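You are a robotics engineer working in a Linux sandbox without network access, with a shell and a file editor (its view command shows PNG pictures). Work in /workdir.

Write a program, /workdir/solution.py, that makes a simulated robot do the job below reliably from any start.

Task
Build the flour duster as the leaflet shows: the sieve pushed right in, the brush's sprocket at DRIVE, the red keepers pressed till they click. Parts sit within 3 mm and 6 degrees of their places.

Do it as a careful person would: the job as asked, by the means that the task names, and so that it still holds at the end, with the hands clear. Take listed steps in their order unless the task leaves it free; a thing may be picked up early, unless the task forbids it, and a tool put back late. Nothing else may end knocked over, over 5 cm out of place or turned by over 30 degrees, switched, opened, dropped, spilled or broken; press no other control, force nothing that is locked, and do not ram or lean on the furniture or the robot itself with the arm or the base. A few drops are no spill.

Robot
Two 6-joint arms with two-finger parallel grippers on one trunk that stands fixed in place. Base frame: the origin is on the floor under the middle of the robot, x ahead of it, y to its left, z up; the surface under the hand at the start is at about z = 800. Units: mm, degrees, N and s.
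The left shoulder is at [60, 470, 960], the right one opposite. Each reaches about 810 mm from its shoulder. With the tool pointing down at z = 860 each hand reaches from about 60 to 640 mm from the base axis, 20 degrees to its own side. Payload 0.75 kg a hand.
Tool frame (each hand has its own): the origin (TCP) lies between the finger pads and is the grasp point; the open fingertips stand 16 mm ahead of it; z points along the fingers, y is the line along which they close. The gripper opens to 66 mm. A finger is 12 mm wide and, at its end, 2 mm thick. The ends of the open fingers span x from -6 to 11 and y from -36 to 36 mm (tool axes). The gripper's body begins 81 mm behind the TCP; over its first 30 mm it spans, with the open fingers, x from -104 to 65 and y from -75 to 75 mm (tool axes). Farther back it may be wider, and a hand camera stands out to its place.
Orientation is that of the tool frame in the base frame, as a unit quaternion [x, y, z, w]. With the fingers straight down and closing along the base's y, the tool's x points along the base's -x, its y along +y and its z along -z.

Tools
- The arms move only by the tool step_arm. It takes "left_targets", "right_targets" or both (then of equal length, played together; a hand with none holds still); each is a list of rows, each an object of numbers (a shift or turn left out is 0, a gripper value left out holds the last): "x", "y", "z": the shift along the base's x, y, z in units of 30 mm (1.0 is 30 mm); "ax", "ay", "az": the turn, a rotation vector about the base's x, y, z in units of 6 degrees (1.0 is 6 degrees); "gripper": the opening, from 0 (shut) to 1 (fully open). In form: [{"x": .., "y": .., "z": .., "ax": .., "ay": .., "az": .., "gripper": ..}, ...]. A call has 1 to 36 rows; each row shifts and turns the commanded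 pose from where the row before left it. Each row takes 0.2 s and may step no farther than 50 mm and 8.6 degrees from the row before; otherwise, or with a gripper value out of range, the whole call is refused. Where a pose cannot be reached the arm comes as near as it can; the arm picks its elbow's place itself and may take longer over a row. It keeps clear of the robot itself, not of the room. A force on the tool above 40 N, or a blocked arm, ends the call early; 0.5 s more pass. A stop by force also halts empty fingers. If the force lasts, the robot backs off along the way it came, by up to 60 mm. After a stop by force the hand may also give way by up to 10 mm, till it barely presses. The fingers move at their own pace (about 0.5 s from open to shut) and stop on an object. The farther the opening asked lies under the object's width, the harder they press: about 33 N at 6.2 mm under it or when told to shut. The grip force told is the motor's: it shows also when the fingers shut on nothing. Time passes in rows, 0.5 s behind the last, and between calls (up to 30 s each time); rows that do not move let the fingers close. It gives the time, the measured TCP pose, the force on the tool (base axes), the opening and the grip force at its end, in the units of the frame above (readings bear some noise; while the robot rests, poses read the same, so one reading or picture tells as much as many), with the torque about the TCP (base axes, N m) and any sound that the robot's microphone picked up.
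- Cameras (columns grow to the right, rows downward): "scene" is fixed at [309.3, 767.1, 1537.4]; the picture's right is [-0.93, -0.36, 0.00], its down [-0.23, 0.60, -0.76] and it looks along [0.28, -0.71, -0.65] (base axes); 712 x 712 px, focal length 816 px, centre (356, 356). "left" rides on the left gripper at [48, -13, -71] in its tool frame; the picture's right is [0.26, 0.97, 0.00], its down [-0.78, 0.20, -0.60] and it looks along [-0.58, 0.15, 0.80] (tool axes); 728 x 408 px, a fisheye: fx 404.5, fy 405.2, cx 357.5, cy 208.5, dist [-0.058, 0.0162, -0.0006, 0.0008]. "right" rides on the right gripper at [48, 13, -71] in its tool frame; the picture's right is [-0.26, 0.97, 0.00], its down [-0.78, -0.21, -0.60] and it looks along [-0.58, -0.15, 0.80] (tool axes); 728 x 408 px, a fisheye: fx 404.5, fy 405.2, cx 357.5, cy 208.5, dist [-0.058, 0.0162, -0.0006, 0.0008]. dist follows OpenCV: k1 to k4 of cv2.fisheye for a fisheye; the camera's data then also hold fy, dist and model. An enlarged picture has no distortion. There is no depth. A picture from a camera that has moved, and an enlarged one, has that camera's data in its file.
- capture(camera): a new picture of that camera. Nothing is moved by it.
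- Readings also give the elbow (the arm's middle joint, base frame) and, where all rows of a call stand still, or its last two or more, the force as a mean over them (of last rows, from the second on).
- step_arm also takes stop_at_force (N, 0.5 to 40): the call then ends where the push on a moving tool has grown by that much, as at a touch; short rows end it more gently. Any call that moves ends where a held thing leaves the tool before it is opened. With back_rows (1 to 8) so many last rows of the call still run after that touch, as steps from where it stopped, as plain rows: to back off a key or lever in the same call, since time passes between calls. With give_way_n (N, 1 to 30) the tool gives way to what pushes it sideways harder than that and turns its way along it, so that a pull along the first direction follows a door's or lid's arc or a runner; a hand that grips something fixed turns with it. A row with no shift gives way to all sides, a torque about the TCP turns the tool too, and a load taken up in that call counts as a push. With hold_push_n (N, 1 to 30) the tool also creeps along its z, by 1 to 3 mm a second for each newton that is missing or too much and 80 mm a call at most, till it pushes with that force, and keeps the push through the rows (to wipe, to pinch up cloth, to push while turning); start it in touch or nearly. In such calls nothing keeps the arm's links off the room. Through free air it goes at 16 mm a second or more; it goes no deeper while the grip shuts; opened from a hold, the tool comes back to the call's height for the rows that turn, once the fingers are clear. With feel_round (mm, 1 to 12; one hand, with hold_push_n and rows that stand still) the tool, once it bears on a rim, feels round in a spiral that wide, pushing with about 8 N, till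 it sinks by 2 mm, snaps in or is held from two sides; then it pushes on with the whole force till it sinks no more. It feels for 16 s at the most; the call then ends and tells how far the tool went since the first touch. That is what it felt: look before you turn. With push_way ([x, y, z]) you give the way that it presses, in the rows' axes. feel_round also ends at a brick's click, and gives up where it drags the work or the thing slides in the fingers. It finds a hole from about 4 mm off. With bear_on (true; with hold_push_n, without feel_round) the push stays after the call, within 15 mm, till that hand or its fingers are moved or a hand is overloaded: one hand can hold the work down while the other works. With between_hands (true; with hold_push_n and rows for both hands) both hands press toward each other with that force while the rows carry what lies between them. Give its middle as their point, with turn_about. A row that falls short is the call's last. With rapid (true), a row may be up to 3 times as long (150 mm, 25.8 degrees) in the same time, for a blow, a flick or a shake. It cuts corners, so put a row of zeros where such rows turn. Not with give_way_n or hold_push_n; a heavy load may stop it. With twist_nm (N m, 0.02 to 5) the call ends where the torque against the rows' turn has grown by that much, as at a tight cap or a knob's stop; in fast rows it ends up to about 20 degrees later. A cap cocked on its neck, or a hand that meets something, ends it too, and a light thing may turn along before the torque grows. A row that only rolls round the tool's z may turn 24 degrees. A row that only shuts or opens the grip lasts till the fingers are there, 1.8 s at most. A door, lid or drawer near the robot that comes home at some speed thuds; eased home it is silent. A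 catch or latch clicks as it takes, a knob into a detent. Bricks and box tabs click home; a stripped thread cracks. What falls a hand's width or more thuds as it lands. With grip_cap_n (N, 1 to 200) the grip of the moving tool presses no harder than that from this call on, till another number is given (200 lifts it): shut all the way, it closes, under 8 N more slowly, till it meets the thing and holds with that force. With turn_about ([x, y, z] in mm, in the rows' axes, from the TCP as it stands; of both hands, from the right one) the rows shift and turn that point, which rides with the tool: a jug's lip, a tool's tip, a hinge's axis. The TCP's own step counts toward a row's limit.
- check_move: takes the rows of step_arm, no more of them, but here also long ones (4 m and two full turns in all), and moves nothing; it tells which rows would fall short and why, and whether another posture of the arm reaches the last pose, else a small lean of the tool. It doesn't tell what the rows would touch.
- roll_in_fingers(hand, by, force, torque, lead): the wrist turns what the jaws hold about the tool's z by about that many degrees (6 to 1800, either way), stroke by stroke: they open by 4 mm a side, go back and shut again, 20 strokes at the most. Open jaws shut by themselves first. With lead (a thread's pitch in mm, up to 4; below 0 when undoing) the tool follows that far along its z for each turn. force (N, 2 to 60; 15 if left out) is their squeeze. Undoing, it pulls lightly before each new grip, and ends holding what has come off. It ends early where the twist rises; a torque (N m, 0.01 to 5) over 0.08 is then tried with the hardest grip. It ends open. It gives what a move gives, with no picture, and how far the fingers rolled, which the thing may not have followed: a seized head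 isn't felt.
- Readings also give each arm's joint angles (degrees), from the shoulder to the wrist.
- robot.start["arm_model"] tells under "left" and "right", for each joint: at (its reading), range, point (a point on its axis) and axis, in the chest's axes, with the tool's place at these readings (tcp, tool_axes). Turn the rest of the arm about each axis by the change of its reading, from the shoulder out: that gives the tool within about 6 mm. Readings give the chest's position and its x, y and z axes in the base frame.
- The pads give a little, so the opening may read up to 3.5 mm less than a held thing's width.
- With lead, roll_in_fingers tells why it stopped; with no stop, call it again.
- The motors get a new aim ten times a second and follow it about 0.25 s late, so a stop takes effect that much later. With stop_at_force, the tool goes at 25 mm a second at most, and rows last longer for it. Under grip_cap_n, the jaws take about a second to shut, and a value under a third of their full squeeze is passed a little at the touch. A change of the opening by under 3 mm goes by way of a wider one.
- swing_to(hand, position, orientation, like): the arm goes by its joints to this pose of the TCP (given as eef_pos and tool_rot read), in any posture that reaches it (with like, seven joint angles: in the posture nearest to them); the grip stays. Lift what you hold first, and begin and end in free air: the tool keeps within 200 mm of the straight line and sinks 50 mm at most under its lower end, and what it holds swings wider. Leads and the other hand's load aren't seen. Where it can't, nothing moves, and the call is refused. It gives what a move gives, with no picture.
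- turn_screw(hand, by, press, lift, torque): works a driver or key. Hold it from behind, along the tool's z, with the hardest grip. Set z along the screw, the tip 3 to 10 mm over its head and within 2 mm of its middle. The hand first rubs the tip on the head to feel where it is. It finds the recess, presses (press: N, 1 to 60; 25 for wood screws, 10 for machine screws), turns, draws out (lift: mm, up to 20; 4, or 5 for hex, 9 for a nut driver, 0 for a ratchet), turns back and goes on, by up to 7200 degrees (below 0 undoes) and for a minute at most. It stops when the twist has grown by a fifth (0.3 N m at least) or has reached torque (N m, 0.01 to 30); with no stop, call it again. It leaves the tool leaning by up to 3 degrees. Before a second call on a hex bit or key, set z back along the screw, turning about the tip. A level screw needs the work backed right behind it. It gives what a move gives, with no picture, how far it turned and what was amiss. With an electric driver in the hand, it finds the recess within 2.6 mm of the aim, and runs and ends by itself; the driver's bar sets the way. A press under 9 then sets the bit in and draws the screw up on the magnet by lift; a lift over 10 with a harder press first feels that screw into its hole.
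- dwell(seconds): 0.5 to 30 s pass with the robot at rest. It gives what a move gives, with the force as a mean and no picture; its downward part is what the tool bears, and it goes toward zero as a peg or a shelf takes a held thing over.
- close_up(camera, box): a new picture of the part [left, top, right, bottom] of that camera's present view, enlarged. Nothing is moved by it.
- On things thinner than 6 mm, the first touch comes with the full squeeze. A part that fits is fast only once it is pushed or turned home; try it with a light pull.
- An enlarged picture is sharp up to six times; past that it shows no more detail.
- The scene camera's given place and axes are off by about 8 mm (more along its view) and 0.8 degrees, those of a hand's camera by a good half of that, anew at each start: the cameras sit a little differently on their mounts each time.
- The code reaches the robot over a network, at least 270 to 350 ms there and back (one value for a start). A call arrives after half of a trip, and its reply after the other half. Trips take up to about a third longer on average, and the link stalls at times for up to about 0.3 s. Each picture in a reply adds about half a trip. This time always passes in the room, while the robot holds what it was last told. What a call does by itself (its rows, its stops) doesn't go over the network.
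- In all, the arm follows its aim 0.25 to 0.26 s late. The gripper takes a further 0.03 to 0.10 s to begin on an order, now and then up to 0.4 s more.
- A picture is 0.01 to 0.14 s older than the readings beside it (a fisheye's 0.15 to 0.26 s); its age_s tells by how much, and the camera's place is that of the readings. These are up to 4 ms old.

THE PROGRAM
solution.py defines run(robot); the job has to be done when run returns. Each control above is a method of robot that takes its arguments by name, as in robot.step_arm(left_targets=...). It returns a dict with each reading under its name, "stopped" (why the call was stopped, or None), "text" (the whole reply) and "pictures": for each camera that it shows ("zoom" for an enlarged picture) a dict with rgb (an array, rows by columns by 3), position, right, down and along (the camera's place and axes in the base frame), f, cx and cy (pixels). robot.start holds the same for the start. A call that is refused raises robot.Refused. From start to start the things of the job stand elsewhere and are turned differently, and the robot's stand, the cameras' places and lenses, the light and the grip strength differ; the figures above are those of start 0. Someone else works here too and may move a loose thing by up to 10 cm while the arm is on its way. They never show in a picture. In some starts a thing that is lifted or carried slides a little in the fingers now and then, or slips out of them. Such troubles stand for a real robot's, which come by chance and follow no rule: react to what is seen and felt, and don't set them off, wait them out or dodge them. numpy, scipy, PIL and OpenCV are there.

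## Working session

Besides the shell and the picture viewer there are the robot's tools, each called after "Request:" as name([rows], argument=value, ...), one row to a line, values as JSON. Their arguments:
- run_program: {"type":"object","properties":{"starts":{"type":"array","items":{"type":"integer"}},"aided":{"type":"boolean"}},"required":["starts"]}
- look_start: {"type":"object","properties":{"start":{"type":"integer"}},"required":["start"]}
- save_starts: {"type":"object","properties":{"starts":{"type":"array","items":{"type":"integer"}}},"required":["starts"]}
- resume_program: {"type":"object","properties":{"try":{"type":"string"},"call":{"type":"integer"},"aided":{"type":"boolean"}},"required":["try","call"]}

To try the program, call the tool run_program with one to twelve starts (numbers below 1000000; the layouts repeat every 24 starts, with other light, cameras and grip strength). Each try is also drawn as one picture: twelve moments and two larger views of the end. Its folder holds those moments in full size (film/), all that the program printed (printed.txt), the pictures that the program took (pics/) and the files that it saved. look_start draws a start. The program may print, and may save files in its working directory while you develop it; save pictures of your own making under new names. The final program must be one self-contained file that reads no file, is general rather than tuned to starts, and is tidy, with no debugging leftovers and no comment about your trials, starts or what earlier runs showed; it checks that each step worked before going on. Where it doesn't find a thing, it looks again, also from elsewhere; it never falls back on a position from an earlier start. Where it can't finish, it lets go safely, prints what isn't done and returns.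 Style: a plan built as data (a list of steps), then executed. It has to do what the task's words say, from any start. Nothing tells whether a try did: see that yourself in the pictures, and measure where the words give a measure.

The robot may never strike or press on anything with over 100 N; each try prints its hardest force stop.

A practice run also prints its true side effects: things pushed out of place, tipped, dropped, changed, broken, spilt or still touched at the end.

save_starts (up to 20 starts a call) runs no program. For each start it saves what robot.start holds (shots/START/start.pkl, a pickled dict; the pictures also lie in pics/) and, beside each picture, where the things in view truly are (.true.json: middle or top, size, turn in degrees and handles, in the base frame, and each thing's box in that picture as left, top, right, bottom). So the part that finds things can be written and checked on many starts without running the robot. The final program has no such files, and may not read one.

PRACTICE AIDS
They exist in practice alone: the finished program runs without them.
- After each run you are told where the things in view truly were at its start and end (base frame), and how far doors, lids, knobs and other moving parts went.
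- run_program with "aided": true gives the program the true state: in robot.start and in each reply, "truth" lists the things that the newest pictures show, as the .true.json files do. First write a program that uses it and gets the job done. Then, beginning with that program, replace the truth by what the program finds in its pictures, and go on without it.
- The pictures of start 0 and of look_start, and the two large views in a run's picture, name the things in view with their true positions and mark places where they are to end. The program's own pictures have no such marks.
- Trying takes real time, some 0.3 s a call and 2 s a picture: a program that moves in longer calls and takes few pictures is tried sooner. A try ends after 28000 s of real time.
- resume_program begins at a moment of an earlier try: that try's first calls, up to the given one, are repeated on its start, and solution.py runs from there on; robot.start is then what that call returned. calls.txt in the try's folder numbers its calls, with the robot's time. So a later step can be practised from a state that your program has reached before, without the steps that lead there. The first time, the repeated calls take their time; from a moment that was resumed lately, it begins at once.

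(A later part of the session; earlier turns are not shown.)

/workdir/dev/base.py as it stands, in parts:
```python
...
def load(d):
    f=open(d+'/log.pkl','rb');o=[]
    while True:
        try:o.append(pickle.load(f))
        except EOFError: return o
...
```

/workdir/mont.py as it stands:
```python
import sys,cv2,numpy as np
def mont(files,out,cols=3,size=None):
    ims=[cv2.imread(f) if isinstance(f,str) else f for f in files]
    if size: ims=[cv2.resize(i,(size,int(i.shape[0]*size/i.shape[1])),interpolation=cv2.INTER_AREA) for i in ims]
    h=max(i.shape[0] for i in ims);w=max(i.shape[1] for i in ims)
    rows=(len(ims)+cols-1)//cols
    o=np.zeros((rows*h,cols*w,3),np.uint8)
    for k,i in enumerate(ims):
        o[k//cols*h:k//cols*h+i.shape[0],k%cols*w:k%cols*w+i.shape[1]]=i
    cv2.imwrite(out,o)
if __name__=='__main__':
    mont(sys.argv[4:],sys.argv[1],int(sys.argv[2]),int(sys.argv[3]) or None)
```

```bash
cd /workdir; cat dev/base.py; cat dev/shapes.py; cat dev/parts.py; cat dev/nu.py
```

```text
import numpy as np, cv2, pickle, time, os
from scipy.spatial.transform import Rotation
np.set_printoptions(precision=2, suppress=True, linewidth=170)
def rot(v): return Rotation.from_rotvec(np.asarray(v,float),degrees=True).as_matrix()
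def rvec(R): return Rotation.from_matrix(R).as_rotvec(degrees=True)
def Rx(a): return rot([a,0,0])
def Ry(a): return rot([0,a,0])
def Rz(a): return rot([0,0,a])
def pose(R=None,p=(0,0,0)):
    T=np.eye(4)
    if R is not None: T[:3,:3]=R
    T[:3,3]=p
    return T
def inv(T): return pose(T[:3,:3].T,-T[:3,:3].T@T[:3,3])
def app(T,P): return np.asarray(P,float)@T[:3,:3].T+T[:3,3]
def unit(v):
    v=np.asarray(v,float); return v/np.linalg.norm(v)
DOWN=np.diag([-1.,1,-1])
SIDE={'left':1,'right':-1}
UP=np.array([59.55,0,300.]);FORE=300.;TOOL=199.7
def chain(hand,q):
    s=SIDE[hand]
    o=np.array([60,470*s,960.])
    R1=Rz(-s*q[0]);R2=R1@Ry(q[1]);e=o+R2@UP;R3=R2@Ry(q[2]);w=e+R3[:,2]*FORE
    R4=R3@Rz(-s*q[3]);R5=R4@Ry(q[4]);R6=R5@Rz(-s*q[5])
    T=pose(R6,w+R6[:,2]*TOOL)
    pts=np.array([o,o,e,w,w,w]);ax=np.array([[0,0,-s],R1[:,1],R1[:,1],-s*R3[:,2],R4[:,1],-s*R5[:,2]])
    return T,pts,ax
def fk(hand,q): return chain(hand,q)[0]
def jac(hand,q):
    T,pts,ax=chain(hand,q)
    return np.vstack([np.cross(ax,T[:3,3]-pts).T*np.pi/180,ax.T])
def ik(hand,T):
    s=SIDE[hand]
    w=T[:3,3]-T[:3,2]*TOOL-np.array([60,470*s,960.])
    a1=np.degrees(np.arctan2(w[1],w[0]));r=np.hypot(w[0],w[1]);d=np.hypot(r,w[2]);L=np.linalg.norm(UP)
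    c=(d*d-L*L-FORE**2)/(2*L*FORE)
    if abs(c)>1: return None
    b=np.arccos(c);off=np.degrees(np.arctan2(UP[0],UP[2]))
    q2=np.degrees(np.arctan2(r,w[2])-np.arctan2(FORE*np.sin(b),L+FORE*np.cos(b)))-off
    q3=np.degrees(b)+off
    M=(Rz(a1)@Ry(q2+q3)).T@T[:3,:3]
    a5=np.degrees(np.arccos(np.clip(M[2,2],-1,1)));a4=np.degrees(np.arctan2(M[1,2],M[0,2]));a6=np.degrees(np.arctan2(M[2,1],-M[2,0]))
    return np.array([-s*a1,q2,q3,-s*a4,a5,-s*a6])
def read_pose(r,h): return pose(Rotation.from_quat(r[h+'_tool_rot']).as_matrix(),r[h+'_eef_pos'])
def read_q(r,h): return np.delete(np.array(r[h+'_joint angles']),2)
def cam_pose(p):
    R=np.array([p['right'],p['down'],p['along']]).T
    return pose(Rotation.from_matrix(R).as_matrix(),p['position'])
def project(p,Xc):
    Xc=np.asarray(Xc,float)
    x,y,z=Xc[...,0],Xc[...,1],Xc[...,2]
    if p.get('model')=='fisheye':
        r=np.hypot(x,y)+1e-9;t=np.arctan2(r,z);k=p['dist'];t2=t*t
        g=t*(1+t2*(k[0]+t2*(k[1]+t2*(k[2]+t2*k[3]))))/r
    else: g=1/np.maximum(z,1e-3)
    return np.stack([p['cx']+p['f']*x*g,p['cy']+p.get('fy',p['f'])*y*g],-1)
class Logged:
    def __init__(s,robot):
        s.robot=robot;s.start=robot.start;s.Refused=robot.Refused;s.n=0;s.last=robot.start
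        s.f=open('log.pkl','wb');pickle.dump(('start',{},robot.start),s.f)
    def __getattr__(s,name):
        def call(**k):
            r=getattr(s.robot,name)(**k);s.n+=1
            if 'time_s' in r: s.last=r
            pickle.dump((name,k,r),s.f);s.f.flush()
            return r
        return call
    def note(s,*a): pickle.dump(('note',a,{}),s.f);s.f.flush()
def load(d):
    f=open(d+'/log.pkl','rb');o=[]
    while True:
        try:o.append(pickle.load(f))
        except EOFError: return o
class Arm:
    def __init__(s,robot,hand):
        s.r=robot;s.h=hand;s.cmd=read_pose(robot.start,hand)
        s.E=inv(s.cmd)@cam_pose(robot.start['pictures'][hand])
    def rows(s,T,step=30,turn=6,g=None):
        dp=T[:3,3]-s.cmd[:3,3];dr=rvec(T[:3,:3]@s.cmd[:3,:3].T)
        n=int(max(1,np.ceil(np.linalg.norm(dp)/step),np.ceil(np.linalg.norm(dr)/turn)))
        row=dict(zip(['x','y','z','ax','ay','az'],map(float,np.r_[dp/30,dr/6]/n)))
        if g is not None: row['gripper']=g
        s.cmd=T.copy()
        return [row]*n
    def send(s,rows,**k):
        for i in range(0,len(rows),36):
            r=s.r.step_arm(**{s.h+'_targets':rows[i:i+36]},**k)
            if r['stopped']: print('STOP',r['stopped']);break
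        return r
    def go(s,T,step=30,turn=6,g=None,**k):
        assert ok(s.h,T),T
        return s.send(s.rows(T,step,turn,g),**k)
    def T(s): return read_pose(s.r.last,s.h)
    def zoom(s,X,rad):
        p=s.r.start['pictures'][s.h]
        Xc=app(inv(s.T()@s.E),X);u=project(p,Xc);h=p['f']*rad/np.linalg.norm(Xc)
        box=[int(max(0,u[0]-h)),int(max(0,u[1]-h)),int(min(728,u[0]+h)),int(min(408,u[1]+h))]
        return s.r.close_up(camera=s.h,box=box)['pictures']['zoom']
def truth_pose(t): return pose(Rz(t['yaw']),t['centre'])
def thing(T,name,i=0): return [t for t in T if name in t['name']][i]
def tool(az,tilt,roll=0): return Rz(az)@Ry(-tilt)@DOWN@Rz(roll)
LIM=np.array([[-175,175],[-104,70],[18,178],[-175,175],[-105,126],[-175,175]])
def ok(h,T):
    q=ik(h,T);return q is not None and (q>LIM[:,0]+3).all() and (q<LIM[:,1]-3).all()
def szoom(robot,X,rad):
    sp=robot.start['pictures']['scene']
    Xc=app(inv(cam_pose(sp)),X);u=project(sp,Xc);h=max(59,rad*sp['f']/Xc[2]);u=np.clip(u,h,712-h)
    return robot.close_up(camera='scene',box=[int(u[0]-h),int(u[1]-h),int(u[0]+h),int(u[1]+h)])['pictures']['zoom']
from nu import *
def bearing(x=7.5,xi=4.5,y=16,yc=11.5,h=18,z1=10,yn=6.5,yn2=4.5,c=2,cz=2,cc=2,ccz=2,tc=2,tcz=2.5,z2=10):
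    fl=prism(1,-y,y,[(x,0),(xi+c,0),(xi,cz),(xi,z1),(x,z1)])
    core=prism(0,-xi,xi,[(-yc+cc,0),(yc-cc,0),(yc,ccz),(yc,z2),(-yc,z2),(-yc,ccz)])
    up=prism(0,-xi,xi,[(yn2,z2),(yc,z2),(yc,h),(yn2+tc,h),(yn2,h-tcz)])
    return mirrored([fl],X)+[core]+mirrored([box(xi,x,yn,y,z1,h)],X,Y)+mirrored([up],Y)
def keeper(x=7.5,xi=4.5,y=16,yc=11.5,h=27,c=2,cz=2,cc=2,ccz=2,z0=0):
    fl=prism(1,-y,y,[(x,0),(xi+c,0),(xi,cz),(xi,h),(x,h)])
    core=prism(0,-xi,xi,[(-yc+cc,z0),(yc-cc,z0),(yc,ccz),(yc,h),(-yc,h),(-yc,ccz)])
    return mirrored([fl],X)+[core]
def sieve(x=89,y1=51.3,y0=-8,yf=-11,t=4,h=12.5,c=3,cy=4,hx=16,hy=-52,hz0=0,hz1=14,fx=86,pz=0,bv=1.4,fz=0):
    plate=prism(2,pz,t,[(s*a,b) for s in(1,-1) for a,b in((x,y0),(x,y1-cy),(x-c,y1))])
    return [plate,box(-fx,fx,yf,y0,fz,h),bevelled(bv,-hx,hx,hy,yf+2,hz0,hz1)]
def lid(x=99,y=32,z1=11,px=88,py=26,hx=27,hy=7,hz=32,bv=1.5):
    z0=z1-3
    return [box(-x,x,-y,y,z0,z1),box(-px,px,-py,py,0,z0),bevelled(bv,-hx,hx,-hy,hy,z1-1,hz)]
def brush(b=70,r=20.5,c=85,cr=7,s0=-106.5,s1=117,sr=4,g0=108,gr=17):
    return [rod(-b,b,r),rod(-c,c,cr),rod(s0,s1,sr),rod(g0,g0+3.5,gr)]
class Pt:
    def __init__(s,pieces,colours,colour,step):
        s.solid=Solid(pieces,colours,step);s.colour=colour;s.coloured=[p for p,c in zip(pieces,s.solid.colours) if c==colour]
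def turns(rests,step,upto=360): return [rot(Z*a)@R for R in rests for a in np.arange(0,upto,step)]
I3=np.eye(3)
LEAN=[I3]+[rot(a*20) for a in(X,-X,Y,-Y)]
SM=turns(LEAN+[rot(X*180)],15,180)+turns([rot(Y*90),rot(X*90)],15)
from cad import *
def trough(fx0=88,fx1=120,fy=60,fz0=4.5,fz1=10,wx0=90,wx1=98,wy=31,sz=42,sy=12,pz=88,ty=28,tz=88,bz=22.5,bz2=37,shy=52,shz0=21.5,shz1=26,shz2=24,shy2=42,hy=52,hx=94,hx1=98,hz0=24.4,hz1=36,rx=85,rz0=22,rz1=26,rz2=32.5,rz3=36,shy1=28):
    horn=np.array([[x,y,z] for z in (hz0,hz1) for x,y in ((wx0,-wy),(hx1,-wy),(hx1,-hy),(hx,-hy))])
    shelf=np.array([[x,y,z] for x in (-wx0,wx0) for y,z in ((-shy1,shz0),(-shy1,shz1),(-shy2,shz1),(-shy,shz2),(-shy,shz0))])
    ps=mir([box(wx0,wx1,sy,wy,sz,pz)],[0,1])+mir([box(fx0,fx1,-fy,fy,fz0,fz1),box(wx0,wx1,-wy,wy,fz1,sz),horn,box(rx,wx0,-ty,ty,rz0,rz1),box(rx,wx0,-ty,ty,rz2,rz3)],[0])
    return ps+[box(-wx0,wx0,ty,wy,bz,tz),box(-wx0,wx0,-wy,-ty,bz2,tz),shelf]
def defaults(f):
    import inspect
    return {k:v.default for k,v in inspect.signature(f).parameters.items()}
def sieve(x=89,y1=52,y0=-4,yf=-7,t=3,h=14,c=3,cy=4,hx=13,hy=-52,hz0=0,hz1=14,fx=89,pz=0):
    plate=np.array([[s*a,b,z] for s in(1,-1) for z in(pz,t) for a,b in((x,y0),(x,y1-cy),(x-c,y1))])
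    return [plate,box(-fx,fx,yf,y0,0,h),box(-hx,hx,hy,yf,hz0,hz1)]
def lid(x=99,y=32,z0=4,z1=8,px=88,py=26,hx=27,hy=8,hz=32):
    return [box(-x,x,-y,y,z0,z1),box(-px,px,-py,py,0,z0),box(-hx,hx,-hy,hy,z1,hz)]
import os
os.environ['OMP_NUM_THREADS']=os.environ['OPENBLAS_NUM_THREADS']='1'
import sys,pickle,time,glob
sys.path[:0]=['/workdir/src','/workdir']
from c_vision import *
from mont import mont
import base
np.set_printoptions(precision=2, suppress=True, linewidth=170)
def D(k): return pickle.load(open('/workdir/dev/D_%s.pkl'%k,'rb'))
def P(p):
    q=Picture(p,base.cam_pose(p));q.d=p;return q
def W0(t): return flat(*t['centre'][:2],t['centre'][2]-t['size'][2]/2,t['yaw'])
def draw(s,p,T,sc=1,im=None,col=(255,255,0),hiders=(),cut=True,m=15):
    if im is None: im=cv2.resize(p.rgb[:,:,::-1],None,fx=sc,fy=sc,interpolation=cv2.INTER_CUBIC).copy()
    k,u,n=outline(s,p,T,hiders,3000)
    for a in u: cv2.circle(im,tuple(np.round((a*sc-.5)*8).astype(int)),8,col,-1,cv2.LINE_AA,3)
    if cut and len(u):
        a=np.maximum(u.min(0)*sc-m,0).astype(int);b=(u.max(0)*sc+m).astype(int);im=im[a[1]:b[1],a[0]:b[0]]
    return im
def sq(im,n=400):
    s=n/max(im.shape[:2]);return cv2.resize(im,None,fx=s,fy=s,interpolation=cv2.INTER_AREA if s<1 else cv2.INTER_CUBIC)
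def fit_shape(build,par,free,views,widths=(3,2,1.5,1,1),step=2.,colours=None,prior=2):
    for wd in widths:
        s=Solid(build(**par),colours,step);I,Jx,t=s.samples[:,0].astype(int),s.samples[:,1].astype(int),s.samples[:,3:4]
        def pts(pieces): V=np.vstack(pieces);return V[I]*(1-t)+V[Jx]*t
        dP=[(pts(build(**{**par,f:par[f]+.01}))-s.points) for f in free];N=len(free)+6*len(views);data=[]
        for v,(p,T) in enumerate(views):
            k,u,n=outline(s,p,T,(),900);fine=max(.7,.22*p.focal[0]/norm(T[:3,3]-p.camera[:3,3]))*wd
            off,st=edges_near(s,p,k,u,n,4*fine);J=np.zeros((len(k),N),np.float32)
            for i,e in enumerate(np.eye(6)): J[:,len(free)+6*v+i]=((p.project(apply(nudge(T,e*.01),s.points[k]))-u)*n).sum(1)*100
            for i,d in enumerate(dP): J[:,i]=((p.project(apply(T,s.points[k]+d[k]))-u)*n).sum(1)*100
            data.append((J/fine,off/fine,st))
        J,off,st=[np.vstack(a) for a in zip(*data)];x=np.zeros(N)
        for it in range(6):
            m=st*np.exp(-.5*(off-(J@x)[:,None])**2);b=m/(m.sum(1,keepdims=True)+.15)*.1
            x=np.linalg.solve((J.T*b.sum(1))@J+np.eye(N)/prior**2,J.T@(b*off).sum(1))
        for i,f in enumerate(free): par[f]=round(float(par[f]+x[i]),2)
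        for v in range(len(views)): views[v][1]=nudge(views[v][1],x[len(free)+6*v:][:6])
    print('score',m.max(1).mean());return par
def defaults(f):
    import inspect
    return {k:v.default for k,v in inspect.signature(f).parameters.items()}
```

View /workdir/start0/pics/000_scene.png

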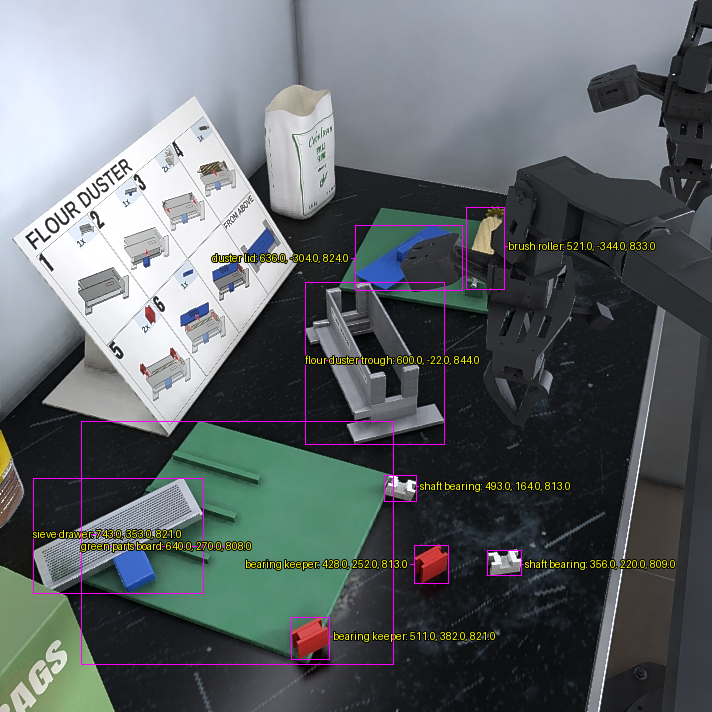

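```bash
cd /workdir; cat mont.py; ls runs v | head -120; cd dev; python -c "
import pickle
L=pickle.load(open('layouts.pkl','rb'))
print(type(L),len(L))
for t in L[0]: print(t)
"; cat t22.py; cat ../solution.py
```

```text
import sys,cv2,numpy as np
def mont(files,out,cols=3,size=None):
    ims=[cv2.imread(f) if isinstance(f,str) else f for f in files]
    if size: ims=[cv2.resize(i,(size,int(i.shape[0]*size/i.shape[1])),interpolation=cv2.INTER_AREA) for i in ims]
    h=max(i.shape[0] for i in ims);w=max(i.shape[1] for i in ims)
    rows=(len(ims)+cols-1)//cols
    o=np.zeros((rows*h,cols*w,3),np.uint8)
    for k,i in enumerate(ims):
        o[k//cols*h:k//cols*h+i.shape[0],k%cols*w:k%cols*w+i.shape[1]]=i
    cv2.imwrite(out,o)
if __name__=='__main__':
    mont(sys.argv[4:],sys.argv[1],int(sys.argv[2]),int(sys.argv[3]) or None)
runs:
003_start1
004_start0
004_start2
004_start4
004_start5
005_start10
006_start10
007_start10
008_start21
009_start21
010_start21
011_start11
011_start15
011_start22
011_start5
012_start0
012_start12
012_start13
012_start16
012_start17
012_start18
012_start19
012_start2
012_start20
012_start3
012_start4
012_start9
013_start10
013_start2
013_start5

v:
a.png
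b.png
brush.png
lid.png
ov0.png
ov1.png
ov2.png
ov3.png
sieve.png
<class 'list'> 24
{'name': 'flour duster trough', 'centre': [600.0, -22.0, 844.0], 'size': [240.0, 120.0, 88.0], 'yaw': 129.0, 'tilt': 0, 'foot_top_z': [800.0, 888.0], 'box': [33, 179, 212, 307]}
{'name': 'sieve drawer', 'centre': [743.0, 353.0, 821.0], 'size': [178.0, 104.0, 14.0], 'yaw': -129.0, 'tilt': 8, 'foot_top_z': [800.0, 843.0], 'box': [319, 327, 435, 391]}
{'name': 'shaft bearing', 'centre': [356.0, 220.0, 809.0], 'size': [15.0, 32.0, 18.0], 'yaw': -60.0, 'tilt': 0, 'foot_top_z': [800.0, 818.0], 'box': [367, -9, 399, 39]}
{'name': 'shaft bearing', 'centre': [493.0, 164.0, 813.0], 'size': [15.0, 32.0, 18.0], 'yaw': 103.0, 'tilt': 16, 'foot_top_z': [800.0, 827.0], 'box': [261, 138, 285, 180]}
{'name': 'brush roller', 'centre': [521.0, -344.0, 833.0], 'size': [224.0, 41.0, 41.0], 'yaw': -85.0, 'tilt': 11, 'foot_top_z': [809.0, 857.0], 'box': [-77, 90, -35, 145]}
{'name': 'duster lid', 'centre': [636.0, -304.0, 824.0], 'size': [198.0, 64.0, 32.0], 'yaw': -110.0, 'tilt': 0, 'foot_top_z': [808.0, 840.0], 'box': [-79, 137, -49, 169]}
{'name': 'bearing keeper', 'centre': [511.0, 382.0, 821.0], 'size': [15.0, 32.0, 27.0], 'yaw': 141.0, 'tilt': 0, 'foot_top_z': [808.0, 835.0]}
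{'name': 'bearing keeper', 'centre': [428.0, 252.0, 813.0], 'size': [15.0, 32.0, 27.0], 'yaw': -37.0, 'tilt': 0, 'foot_top_z': [800.0, 827.0], 'box': [377, 88, 419, 139]}
{'name': 'green parts board', 'centre': [640.0, 270.0, 808.0], 'size': [256.0, 266.0, 17.0], 'yaw': -90.0, 'tilt': 0, 'foot_top_z': [800.0, 817.0], 'box': [228, 162, 484, 361]}
from nu import *
L=pickle.load(open('layouts.pkl','rb'))
for s,seen in enumerate(L):
    g=lambda n:[t for t in seen if n in t['name']]
    b=g('parts board');f=g('fittings')
    o=[(t['name'].split()[-1],[int(a) for a in t['centre'][:2]],int(t['yaw'])) for t in seen if not any(t['name'].endswith(n) for n in('trough','drawer','bearing','keeper','roller','duster lid'))]
    print(s,' '.join('%s(%d,%d)%d'%(n,*c,y) for n,c,y in o))
print({t['name']:t['size'] for seen in L for t in seen})
import sys; sys.path.insert(0,'/workdir/dev')
from base import *
def run(robot):
    robot=Logged(robot);rs=np.random.RandomState(int(robot.start['left_eef_pos'][0]*10))
    A={h:Arm(robot,h) for h in SIDE};L,R=A['left'],A['right']
    def via(a,T):
        q0,q1=ik(a.h,a.cmd),ik(a.h,T);n=int(np.abs(q1-q0).max()/4)+1;rows=[]
        for t in np.arange(1,n+1)/n:
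            X=fk(a.h,q0+(q1-q0)*t)
            if t<1 and X[2,3]<925 and np.linalg.norm(X[:2,3]-T[:2,3])>40 and ok(a.h,pose(X[:3,:3],[*X[:2,3],925])): X[2,3]=925
            rows+=a.rows(X,45,8)
        a.send(rows+[{'x':0}]*2);robot.note('cmd',a.h,a.cmd)
    def park(h): via(A[h],pose(tool(0,0),[170,200*SIDE[h],1050]))
    for h in SIDE: park(h)
    t=thing(robot.capture(camera='scene')['truth'],'trough');X=np.array(t['centre'])
    def shot(h,tag): robot.note('hzoom',h,tag,t);A[h].zoom(X,150)
    def view(h,dist,w=75,tl=(-10,35),roll=50):
        a=A[h];d=X[:2]-[60,470*SIDE[h]];az0=np.degrees(np.arctan2(d[1],d[0]))
        for i in range(500):
            Tt=pose(tool(az0+rs.uniform(-w,w),rs.uniform(*tl),rs.uniform(-roll,roll)));C=Tt@a.E;Tt[:3,3]=X-dist*unit(C[:3,2]-.25*C[:3,1])-C[:3,3]
            if ok(h,Tt) and Tt[2,3]>925 and Tt[0,3]<700 and abs(Tt[1,3])<500 and abs(ik(h,Tt)[4])>20 and ik(h,Tt)[2]>30:
                via(a,Tt);return True
    for h in SIDE:
        a=A[h]
        for i in range(16):
            if view(h,rs.uniform(230,340)): shot(h,'rand')
        view(h,280,20,(10,20),10);q0=ik(h,a.cmd);shot(h,'home')
        for k in range(4):
            s=rs.choice([-1,1],6) if k%2==0 else -s
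            via(a,fk(h,q0+s*[3,2,2,4,4,5]));via(a,fk(h,q0));shot(h,'hyst')
        off=np.zeros(6);s=rs.choice([-1,1],6)
        for k,d in enumerate([1]*10+[-1]*20+[1]*20):
            off+=d*s*[.15,.15,.15,.3,.3,.3];a.go(fk(h,q0+off));robot.note('cmd',h,a.cmd,'stair')
            if k%7==6: shot(h,'stair')
        for k in range(3):
            robot.dwell(seconds=2);robot.note('cmd',h,a.cmd,'dwell')
        for k in range(4):
            s=rs.choice([-1,1],6);via(a,fk(h,q0+s*[3,2,2,4,4,5]));rows=[]
            for j in range(8): rows+=a.rows(fk(h,q0+(-1)**j*(1-j/8)*np.array([1.2,1.2,1.2,2,2,2])*[1,1,-1,1,1,1]))+[{'x':0}]*(k%2)
            a.send(rows+a.rows(fk(h,q0)));robot.note('cmd',h,a.cmd,'dither')
        park(h)
```

```bash
cd /workdir/dev; sed -i "s/int(t\['yaw'\])/int(t.get('yaw',0))/; s/t\['size'\] for seen/t.get('size') for seen/" t22.py; python t22.py; python - <<'E'
import pickle,numpy as np
L=pickle.load(open('layouts.pkl','rb'))
for s,seen in enumerate(L):
    o=''
    for n in ('trough','drawer','shaft bearing','keeper','roller','duster lid'):
        for t in seen:
            if t['name'].endswith(n): o+=' %s(%d,%d,%d;%d,%d)'%(n[-2:],*t['centre'][:2],t['centre'][2]-800,t['yaw'],t['tilt'])
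    print(s,o)
E
```

```text
0 board(640,270)-90
1 board(640,320)-90
2 board(626,-306)-95
3 board(632,354)-87
4 lid(570,835)0 box(575,844)-90 dial(540,500)0 timer(540,500)-90
5 lid(570,835)0 box(575,844)-90
6 board(604,-232)-98
7 
8 lid(570,935)0 dial(540,600)0 timer(540,600)-90 box(575,944)-90 board(584,-305)-76
9 
10 board(588,-217)-82 board(622,361)-84
11 board(630,331)-84
12 board(640,320)-90 dial(540,600)0 timer(540,600)-90
13 board(640,320)-90
14 
15 board(585,-368)-87
16 board(690,379)-91
17 
18 board(611,-272)-96
19 board(640,220)-90 dial(540,500)0 timer(540,500)-90 board(602,-363)-100
20 board(640,320)-90 board(604,-250)-81 dial(540,600)0 timer(540,600)-90
21 board(637,-283)-87
22 
23 
{'flour duster trough': [240.0, 120.0, 88.0], 'sieve drawer': [178.0, 104.0, 14.0], 'shaft bearing': [15.0, 32.0, 18.0], 'brush roller': [224.0, 41.0, 41.0], 'duster lid': [198.0, 64.0, 32.0], 'bearing keeper': [15.0, 32.0, 27.0], 'green parts board': [256.0, 266.0, 17.0], 'green fittings board': [256.0, 266.0, 36.0], 'tool box lid': None, 'steel tool box': [287.0, 160.0, 170.0], 'dial': None, 'kitchen timer': [62.0, 62.0, 34.0]}
0  gh(600,-22,44;129,0) er(743,353,21;-129,8) ng(356,220,9;-60,0) ng(493,164,13;103,16) er(511,382,21;141,0) er(428,252,13;-37,0) er(521,-344,33;-85,11) id(636,-304,24;-110,0)
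1  gh(617,7,44;176,0) er(711,320,24;-90,0) ng(462,277,9;163,0) ng(540,241,17;155,0) er(566,343,21;76,0) er(542,144,13;69,0) er(530,-245,33;-101,11) id(666,-322,24;-72,0)
2  gh(531,21,44;-136,0) er(692,308,24;-78,0) ng(588,223,17;3,0) ng(379,255,9;-24,0) er(534,456,19;12,23) er(584,298,21;-122,0) er(551,-304,33;-95,11) id(680,-311,24;-95,0)
3  gh(618,59,44;11,0) er(703,358,24;-87,0) ng(492,250,14;-52,17) ng(555,244,17;-125,0) er(377,341,13;-11,0) er(489,348,19;-78,22) er(551,-259,33;-91,11) id(677,-195,24;62,0)
4  gh(655,-67,44;-104,0) er(742,265,24;-90,0) ng(502,199,16;-65,25) ng(567,353,16;-171,26) er(428,134,13;-180,0) er(575,161,21;-171,0) er(511,-418,33;-82,11) id(507,-138,16;-87,0)
5  gh(523,-130,44;9,0) er(721,310,24;91,0) ng(630,380,17;-23,0) ng(626,52,9;102,0) er(551,257,21;-148,0) er(651,123,8;29,90) er(551,-383,33;-89,11) id(708,-438,24;-116,0)
6  gh(447,46,44;177,0) er(671,295,17;-67,6) ng(599,143,9;63,0) ng(465,487,17;-27,0) er(489,443,21;-117,0) er(534,367,21;39,0) er(529,-226,33;-98,11) id(692,-125,24;94,0)
7  gh(430,-90,44;4,0) er(742,261,24;20,0) ng(550,178,17;-12,0) ng(459,25,9;128,0) er(396,135,13;-32,0) er(452,202,13;-8,0) er(566,-364,33;-90,11) id(437,-285,16;96,0)
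8  gh(604,33,44;-126,0) er(716,361,24;16,0) ng(582,319,17;124,0) ng(569,216,17;56,0) er(559,458,21;-102,0) er(533,346,21;18,0) er(512,-326,33;-76,11) id(646,-377,24;-97,0)
9  gh(618,75,44;-78,0) er(736,466,20;121,8) ng(581,353,17;39,0) ng(458,184,9;-180,0) er(358,411,13;-164,0) er(610,410,21;-24,0) er(568,-225,33;-89,11) id(352,-134,16;-77,0)
10  gh(403,59,44;33,0) er(441,306,12;-17,3) ng(567,21,9;175,0) ng(582,86,9;177,0) er(593,343,21;96,0) er(607,168,13;119,0) er(515,-231,33;-82,11) id(650,-242,24;140,0)
11  gh(655,8,44;-89,0) er(700,339,24;-84,0) ng(492,204,8;-130,90) ng(529,114,9;122,0) er(515,309,21;76,0) er(561,213,21;-52,0) er(533,-331,33;-74,11) id(632,-305,24;-95,0)
12  gh(653,58,44;-2,0) er(687,201,15;177,0) ng(587,335,17;166,0) ng(629,415,17;-128,0) er(605,377,21;-95,0) er(460,158,13;30,0) er(531,-283,33;-100,11) id(660,-301,24;-100,0)
13  gh(666,27,44;-81,0) er(708,380,24;96,0) ng(484,145,9;-90,0) ng(486,76,9;60,0) er(449,418,13;-151,0) er(540,300,21;-33,0) er(536,-263,33;-89,11) id(663,-313,24;-83,0)
14  gh(624,22,44;-173,0) er(635,287,20;81,5) ng(530,317,17;-113,0) ng(408,104,9;-141,0) er(529,437,21;-64,0) er(470,392,13;-101,0) er(526,-308,33;-64,11) id(618,-220,24;122,0)
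15  gh(668,-67,44;-84,0) er(711,220,24;-90,0) ng(630,333,17;-87,0) ng(556,-145,9;38,0) er(410,87,13;34,0) er(482,123,8;-115,90) er(511,-376,33;-87,11) id(601,-419,24;90,0)
16  gh(684,75,44;156,0) er(543,498,14;-172,4) ng(499,98,9;20,0) ng(585,213,9;25,0) er(634,386,21;99,0) er(502,181,13;-115,0) er(571,-262,33;-82,11) id(742,-301,24;-96,0)
17  gh(571,-53,44;157,0) er(635,381,15;81,0) ng(514,251,17;112,0) ng(589,92,9;-59,0) er(445,373,13;-10,0) er(527,296,21;-32,0) er(561,-346,33;-89,11) id(666,-438,24;-91,0)
18  gh(628,24,44;-97,0) er(669,295,24;77,0) ng(535,415,17;-103,0) ng(461,61,9;-15,0) er(431,300,13;-84,0) er(461,220,13;6,0) er(537,-267,33;-96,11) id(459,-248,21;86,9)
19  gh(470,-84,44;163,0) er(697,144,22;-92,8) ng(351,298,9;-112,0) ng(488,249,8;2,90) er(411,236,13;-123,0) er(390,53,13;-55,0) er(528,-354,33;-100,11) id(696,-461,24;-81,0)
20  gh(575,13,44;10,0) er(711,320,24;-90,0) ng(576,337,17;116,0) ng(501,157,9;49,0) er(548,481,13;93,0) er(553,408,21;44,0) er(531,-265,33;-81,11) id(660,-328,24;69,0)
21  gh(565,37,44;81,0) er(711,320,24;-90,0) ng(610,291,17;-1,0) ng(607,469,8;94,90) er(389,299,13;96,0) er(395,226,13;161,0) er(563,-291,33;-87,11) id(711,-322,24;122,0)
22  gh(537,83,44;138,0) er(791,392,24;25,0) ng(594,470,17;-6,0) ng(635,347,17;-31,0) er(531,419,8;-91,90) er(560,344,21;-19,0) er(564,-281,33;-78,11) id(722,-300,24;-141,0)
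23  gh(617,35,44;-143,0) er(740,410,20;-169,8) ng(500,200,15;-80,23) ng(433,241,9;68,0) er(415,335,13;140,0) er(563,250,21;-75,0) er(518,-294,33;-80,11) id(670,-329,24;74,0)
```

```bash
cd /workdir/dev; cat > t23.py <<'E'
from nu import *
out={}
for d in sorted(glob.glob('/workdir/runs/01[12]_*')):
    log=base.load(d);s=int(d.split('start')[1])
    for i,(n,k,r) in enumerate(log):
        if n=='note' and k[0]=='park':
            caps=[(kk,rr) for nn,kk,rr in log[i+1:i+6] if nn=='capture']
            o={}
            for kk,rr in caps:
                if kk['camera'] not in o: o[kk['camera']]=(rr['pictures'][kk['camera']],rr.get('truth'))
            out[s]=o;break
    print(s,list(out.get(s,{})))
pickle.dump(out,open('D_park.pkl','wb'))
mont([o['scene'][0]['rgb'][:,:,::-1].copy() for s,o in sorted(out.items())],'/workdir/v/a.png',4,450)
E
python t23.py
```

```text
11 ['scene', 'left', 'right']
15 ['scene', 'left', 'right']
22 ['scene', 'left', 'right']
5 ['scene', 'left', 'right']
0 ['scene', 'left']
12 ['scene', 'left']
13 ['scene', 'left']
16 ['scene', 'left']
17 ['scene', 'left']
18 ['scene', 'left']
19 ['scene', 'left']
2 ['scene', 'left']
20 ['scene', 'left']
3 ['scene', 'left']
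4 ['scene', 'left']
9 ['scene', 'left']
```

View /workdir/v/a.png

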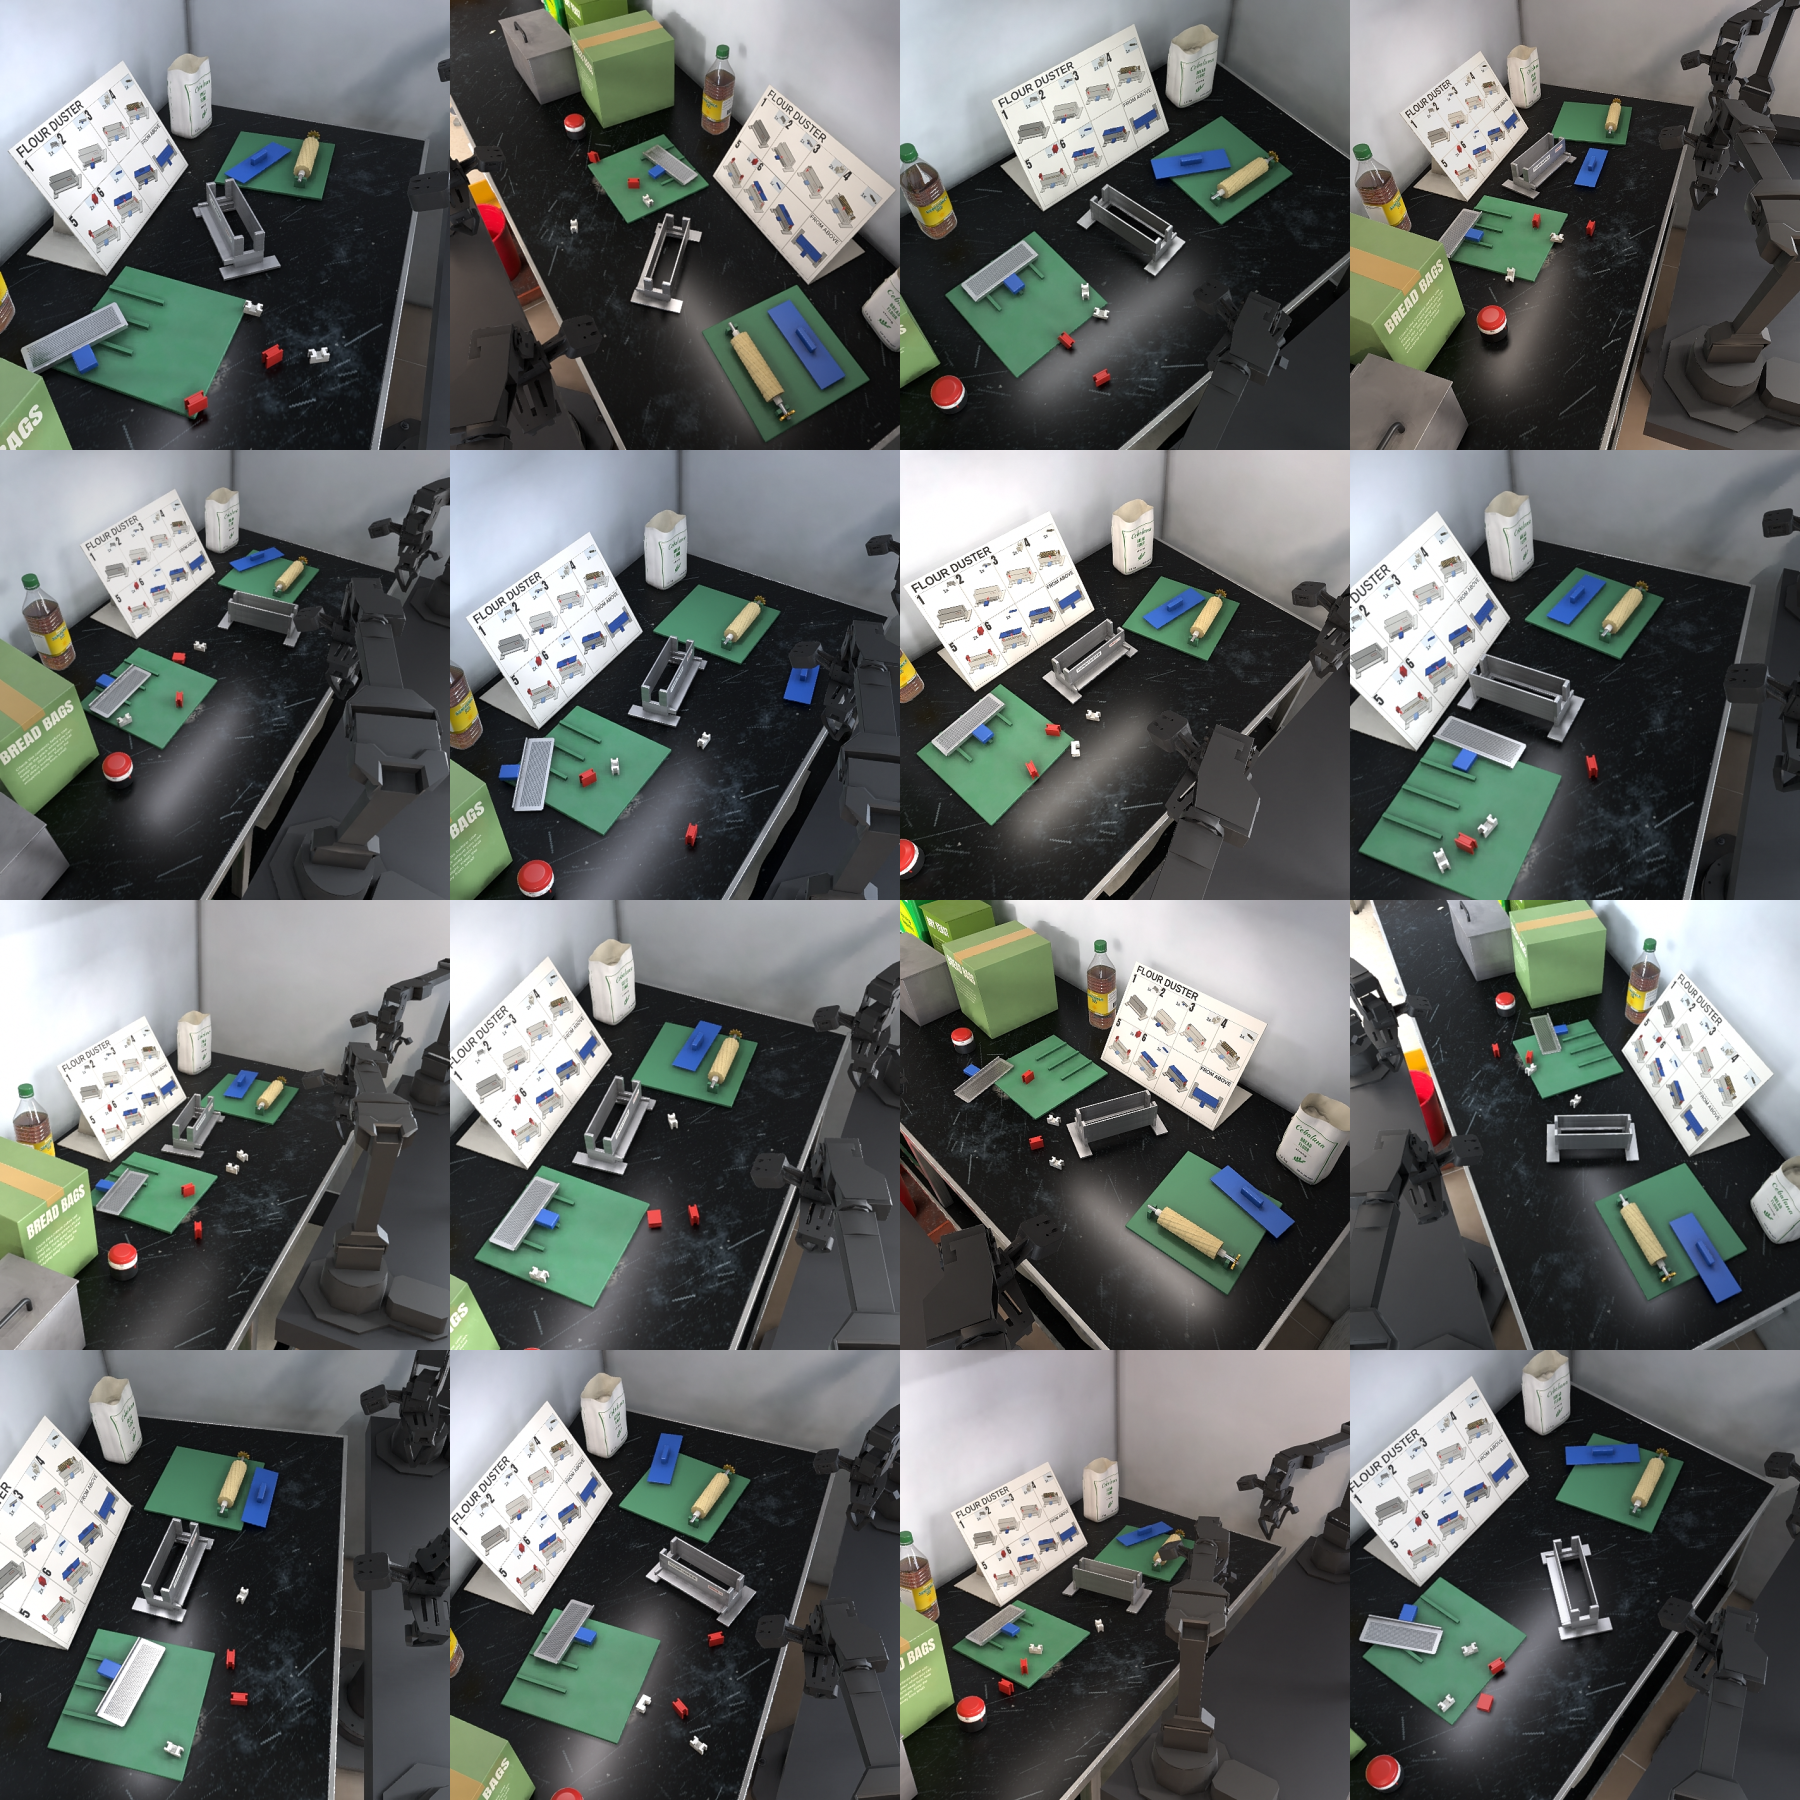

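```bash
cd /workdir/dev; cat t19.py; echo ------; cat t17.py | head -40; echo ------; cat t20.py | head -40; python - <<'E'
import pickle
s=pickle.load(open('/workdir/shots/3/start.pkl','rb'))
print(s.keys()); print({k:v for k,v in s['pictures']['left'].items() if k!='rgb'}); print(s['left_tool_rot'],s['left_eef_pos'])
for i in range(0,24,3):
    s=pickle.load(open('/workdir/shots/%d/start.pkl'%i,'rb'));print(s['chest position'],s['chest axes'],s['pictures']['scene']['position'])
E
```

```text
from shapes import *
name=sys.argv[1];build=globals()[name];key={'lid':'dusterlid','sieve':'drawer','brush':'roller'}[name]
cols={'lid':'blue','sieve':[None,None,'blue'],'brush':['tan',None,None,None]}[name];col={'brush':'tan'}.get(name,'blue')
part=Pt(build(),cols,col,2.);V=D('hzoom_'+key)+D('szoom_'+key);vs=[];ims=[];t0=time.time()
RS=turns([I3],7.5,180 if name=='lid' else 360)
for d in V:
    p=P(d);t=d['t'];place=np.array(t['centre'])
    F=search(part,p,place,50,RS);R=[]
    for sc,T in F[:2]:
        T,q=fit(part.solid,p,T,(3,12,4,4),tries=24);R.append((q+colour_match(part,p,T)*.5,q,T))
    R.sort(key=lambda r:-r[0]);T,q=best_fit(part.solid,p,R[0][2],(2,6,3,2));cm=colour_match(part,p,T)
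    0 and print(d['dir'][9:],'y%.0f t%d/%.0f'%(wrap(t['yaw']-heading(T[:,0])),t['tilt'],angle_between(T[:3,2],Z)),'%.2f %.2f %.2f'%(F[0][0],q,cm),end=' | ')
    if cm>.6 and q>.25 and abs(wrap(t['yaw']-heading(T[:,0])))<(999 if name=='lid' else 20): vs.append([p,T])
print(time.time()-t0)
par=defaults(build);fixed={'lid':('x','hz','px','py'),'sieve':('x','hy','hz1'),'brush':('b',)}[name]
par=fit_shape(build,par,[k for k in par if k not in fixed],vs,(3,3,2,2,1.5,1,1) if name=='brush' else (2,2,1.5,1.5,1,1,1,1),2.,cols,2);print(par)
s=Solid(build(**par),cols,2.)
mont([sq(draw(s,*vs[i],sc=2),600) for i in (0,1,4,5,6,8)],'../v/%s.png'%name,3)
------
from shapes import *
name=sys.argv[1];build=globals()[name];col={'keeper':'red','bearing':'white'}[name]
part=Pt(build(),col,col,1.);V=D('hzoom_'+name);vs=[];ims=[];t0=time.time()
for d in V:
    p=P(d);t=d['t'];place=p.on_plane(np.array([364,364.]),t['centre'][2])
    F=search(part,p,place,25,SM);R=[]
    for sc,T in F[:6]:
        T,q=fit(part.solid,p,T,(1.5,8,7,7),tries=12);R.append((q+colour_match(part,p,T)*.5,q,T))
    R.sort(key=lambda r:-r[0]);T,q=best_fit(part.solid,p,R[0][2],(1,4,4,4));cm=colour_match(part,p,T)
    print(d['dir'][9:],'t%d/%.0f'%(t['tilt'],angle_between(T[:3,2],Z)),'%.2f %.2f %.2f'%(F[0][0],q,cm),end=' | ')
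    ims.append(sq(draw(part.solid,p,T),240))
    if cm>.6 and q>.3: vs.append([p,T])
print(time.time()-t0)
mont(ims[:32],'../v/a.png',8)
pickle.dump([(v[0].d,v[1]) for v in vs],open('V_%s.pkl'%name,'wb'))
------
from shapes import *
def finger(w,x0=-5,x1=5,tt=1,xf=15,xb=-22,yo=20.5,yi=2.5,y0=0,zt=16):
    f=np.array([[x,y+w/2,z] for xs,ys,z in(((x0,x1),(y0,y0+tt),zt),((xb,xf),(yi,yo),-30)) for x in xs for y in ys],float)
    return mirrored([f],Y)
V=D('finger');groups=[]
for i in range(0,72,3):
    g=[]
    for d in V[i+1:i+3]:
        h=d['hand'];p=Picture(d,inverse(base.read_pose(d['read'],h))@base.cam_pose(d));g.append((p,d['read'][h+'_width']))
    groups.append([g,np.eye(4)])
par=defaults(finger);par.pop('w');free=['x0','x1','tt','xf','xb','yo','yi']
def solid(w):
    s=Solid(finger(w,**par),None,1.);k=s.points[:,2]>-24
    for a in('samples','points','along','sharp','normals','owner'): setattr(s,a,getattr(s,a)[k])
    return s
for G in groups:
    p,w=G[0][1];G[1],q=best_fit(solid(66),p,np.eye(4),(3,3,.3,.3));print('%.2f'%q,G[1][:3,3],end=' ')
for wd in (8,6,4,3,2,2,1.5,1,1):
    N=len(free)+6*len(groups);data=[]
    for v,(g,T) in enumerate(groups):
      for (p,_),w in zip(g,(29.7,66)):
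        s=solid(w);I,Jx,t=s.samples[:,0].astype(int),s.samples[:,1].astype(int),s.samples[:,3:4]
        k,u,n=outline(s,p,T,(),900);off,st=edges_near(s,p,k,u,n,4*wd*1.5);J=np.zeros((len(k),N),np.float32)
        for i,e in enumerate(np.eye(6)): J[:,len(free)+6*v+i]=((p.project(apply(nudge(T,e*.01),s.points[k]))-u)*n).sum(1)*100
        for i,f in enumerate(free):
            Vv=np.vstack(finger(w,**{**par,f:par[f]+.01}));Q=Vv[I]*(1-t)+Vv[Jx]*t
            J[:,i]=((p.project(apply(T,Q[k]))-u)*n).sum(1)*100
        data.append((J/wd/1.5,off/wd/1.5,st))
    J,off,st=[np.vstack(a) for a in zip(*data)];x=np.zeros(N)
    pr=np.r_[[3]*len(free),np.tile([2.5]*3+[.25]*3,len(groups))]**-2.;x0=np.r_[[0]*len(free),np.concatenate([np.r_[T[:3,3],rotvec(T)] for g,T in groups])]
    for it in range(6):
        m=st*np.exp(-.5*(off-(J@x)[:,None])**2);b=m/(m.sum(1,keepdims=True)+.15)*.1
        x=np.linalg.solve((J.T*b.sum(1))@J+np.diag(pr),J.T@(b*off).sum(1)-pr*x0)
    for i,f in enumerate(free): par[f]=round(float(par[f]+x[i]),2)
    for v,G in enumerate(groups): G[1]=nudge(G[1],x[len(free)+6*v:][:6])
print(par);E=np.array([np.r_[T[:3,3],rotvec(T)] for g,T in groups]);print(E.mean(0),E.std(0))
E2=[]
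for g,T in groups:
    T2,q=best_fit(solid(66),g[1][0],np.eye(4),(3,3,.3,.3));E2.append(np.r_[T2[:3,3]-T[:3,3],q])
print(np.array(E2).T)
dict_keys(['stopped', 'text', 'time_s', 'left_eef_pos', 'left_tool_rot', 'left_contact_force', 'left_torque', 'left_width', 'left_grasp_force', 'left_joint angles', 'left_elbow', 'right_eef_pos', 'right_tool_rot', 'right_contact_force', 'right_torque', 'right_width', 'right_grasp_force', 'right_joint angles', 'right_elbow', 'chest position', 'chest axes', 'pictures', 'arm_model'])
{'position': array([ 325. ,  231.2, 1136.8]), 'right': array([-0.2547,  0.967 ,  0.0127]), 'down': array([0.7821, 0.1983, 0.5908]), 'along': array([ 0.5687,  0.1604, -0.8067]), 'f': 404.5, 'cx': 357.5, 'cy': 208.5, 'fy': 405.2, 'dist': array([-0.058 ,  0.0162, -0.0006,  0.0008]), 'model': 'fisheye', 'age_s': 0.207}
[0.001, 1.0, 0.005, -0.005] [372.9, 243.6, 1065.9]
[-0.0, -0.1, 960.1] [[1.0, 0.0, 0.0], [0.0, 1.0, 0.0], [0.0, 0.0, 1.0]] [ 309.3  767.1 1537.4]
[0.1, -0.1, 960.2] [[1.0, 0.0, 0.0], [0.0, 1.0, 0.0], [0.0, 0.0, 1.0]] [ -15.4  594.7 2036.1]
[0.0, -0.1, 959.9] [[1.0, 0.0, 0.0], [0.0, 1.0, 0.0], [0.0, 0.0, 1.0]] [ 314.9  740.4 1582.2]
[-0.1, 0.1, 960.1] [[1.0, -0.0002, 0.0], [0.0002, 1.0, 0.0], [0.0, 0.0, 1.0]] [  28.4  994.1 1853.6]
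[-0.0, 0.0, 960.1] [[1.0, -0.0002, 0.0], [0.0002, 1.0, 0.0], [0.0, 0.0, 1.0]] [ 316.9  656.9 1619.3]
[-0.1, -0.1, 960.0] [[1.0, 0.0, 0.0], [0.0, 1.0, 0.0], [0.0, 0.0, 1.0]] [ 158.2  763.3 1888.3]
[-0.0, -0.3, 960.1] [[1.0, 0.0, 0.0], [0.0, 1.0, 0.0], [0.0, 0.0, 1.0]] [ 404.   584.5 1689.9]
[-0.1, 0.2, 960.0] [[1.0, -0.0002, 0.0], [0.0002, 1.0, 0.0], [0.0, 0.0, 1.0]] [  98.7  699.5 1660.5]
```

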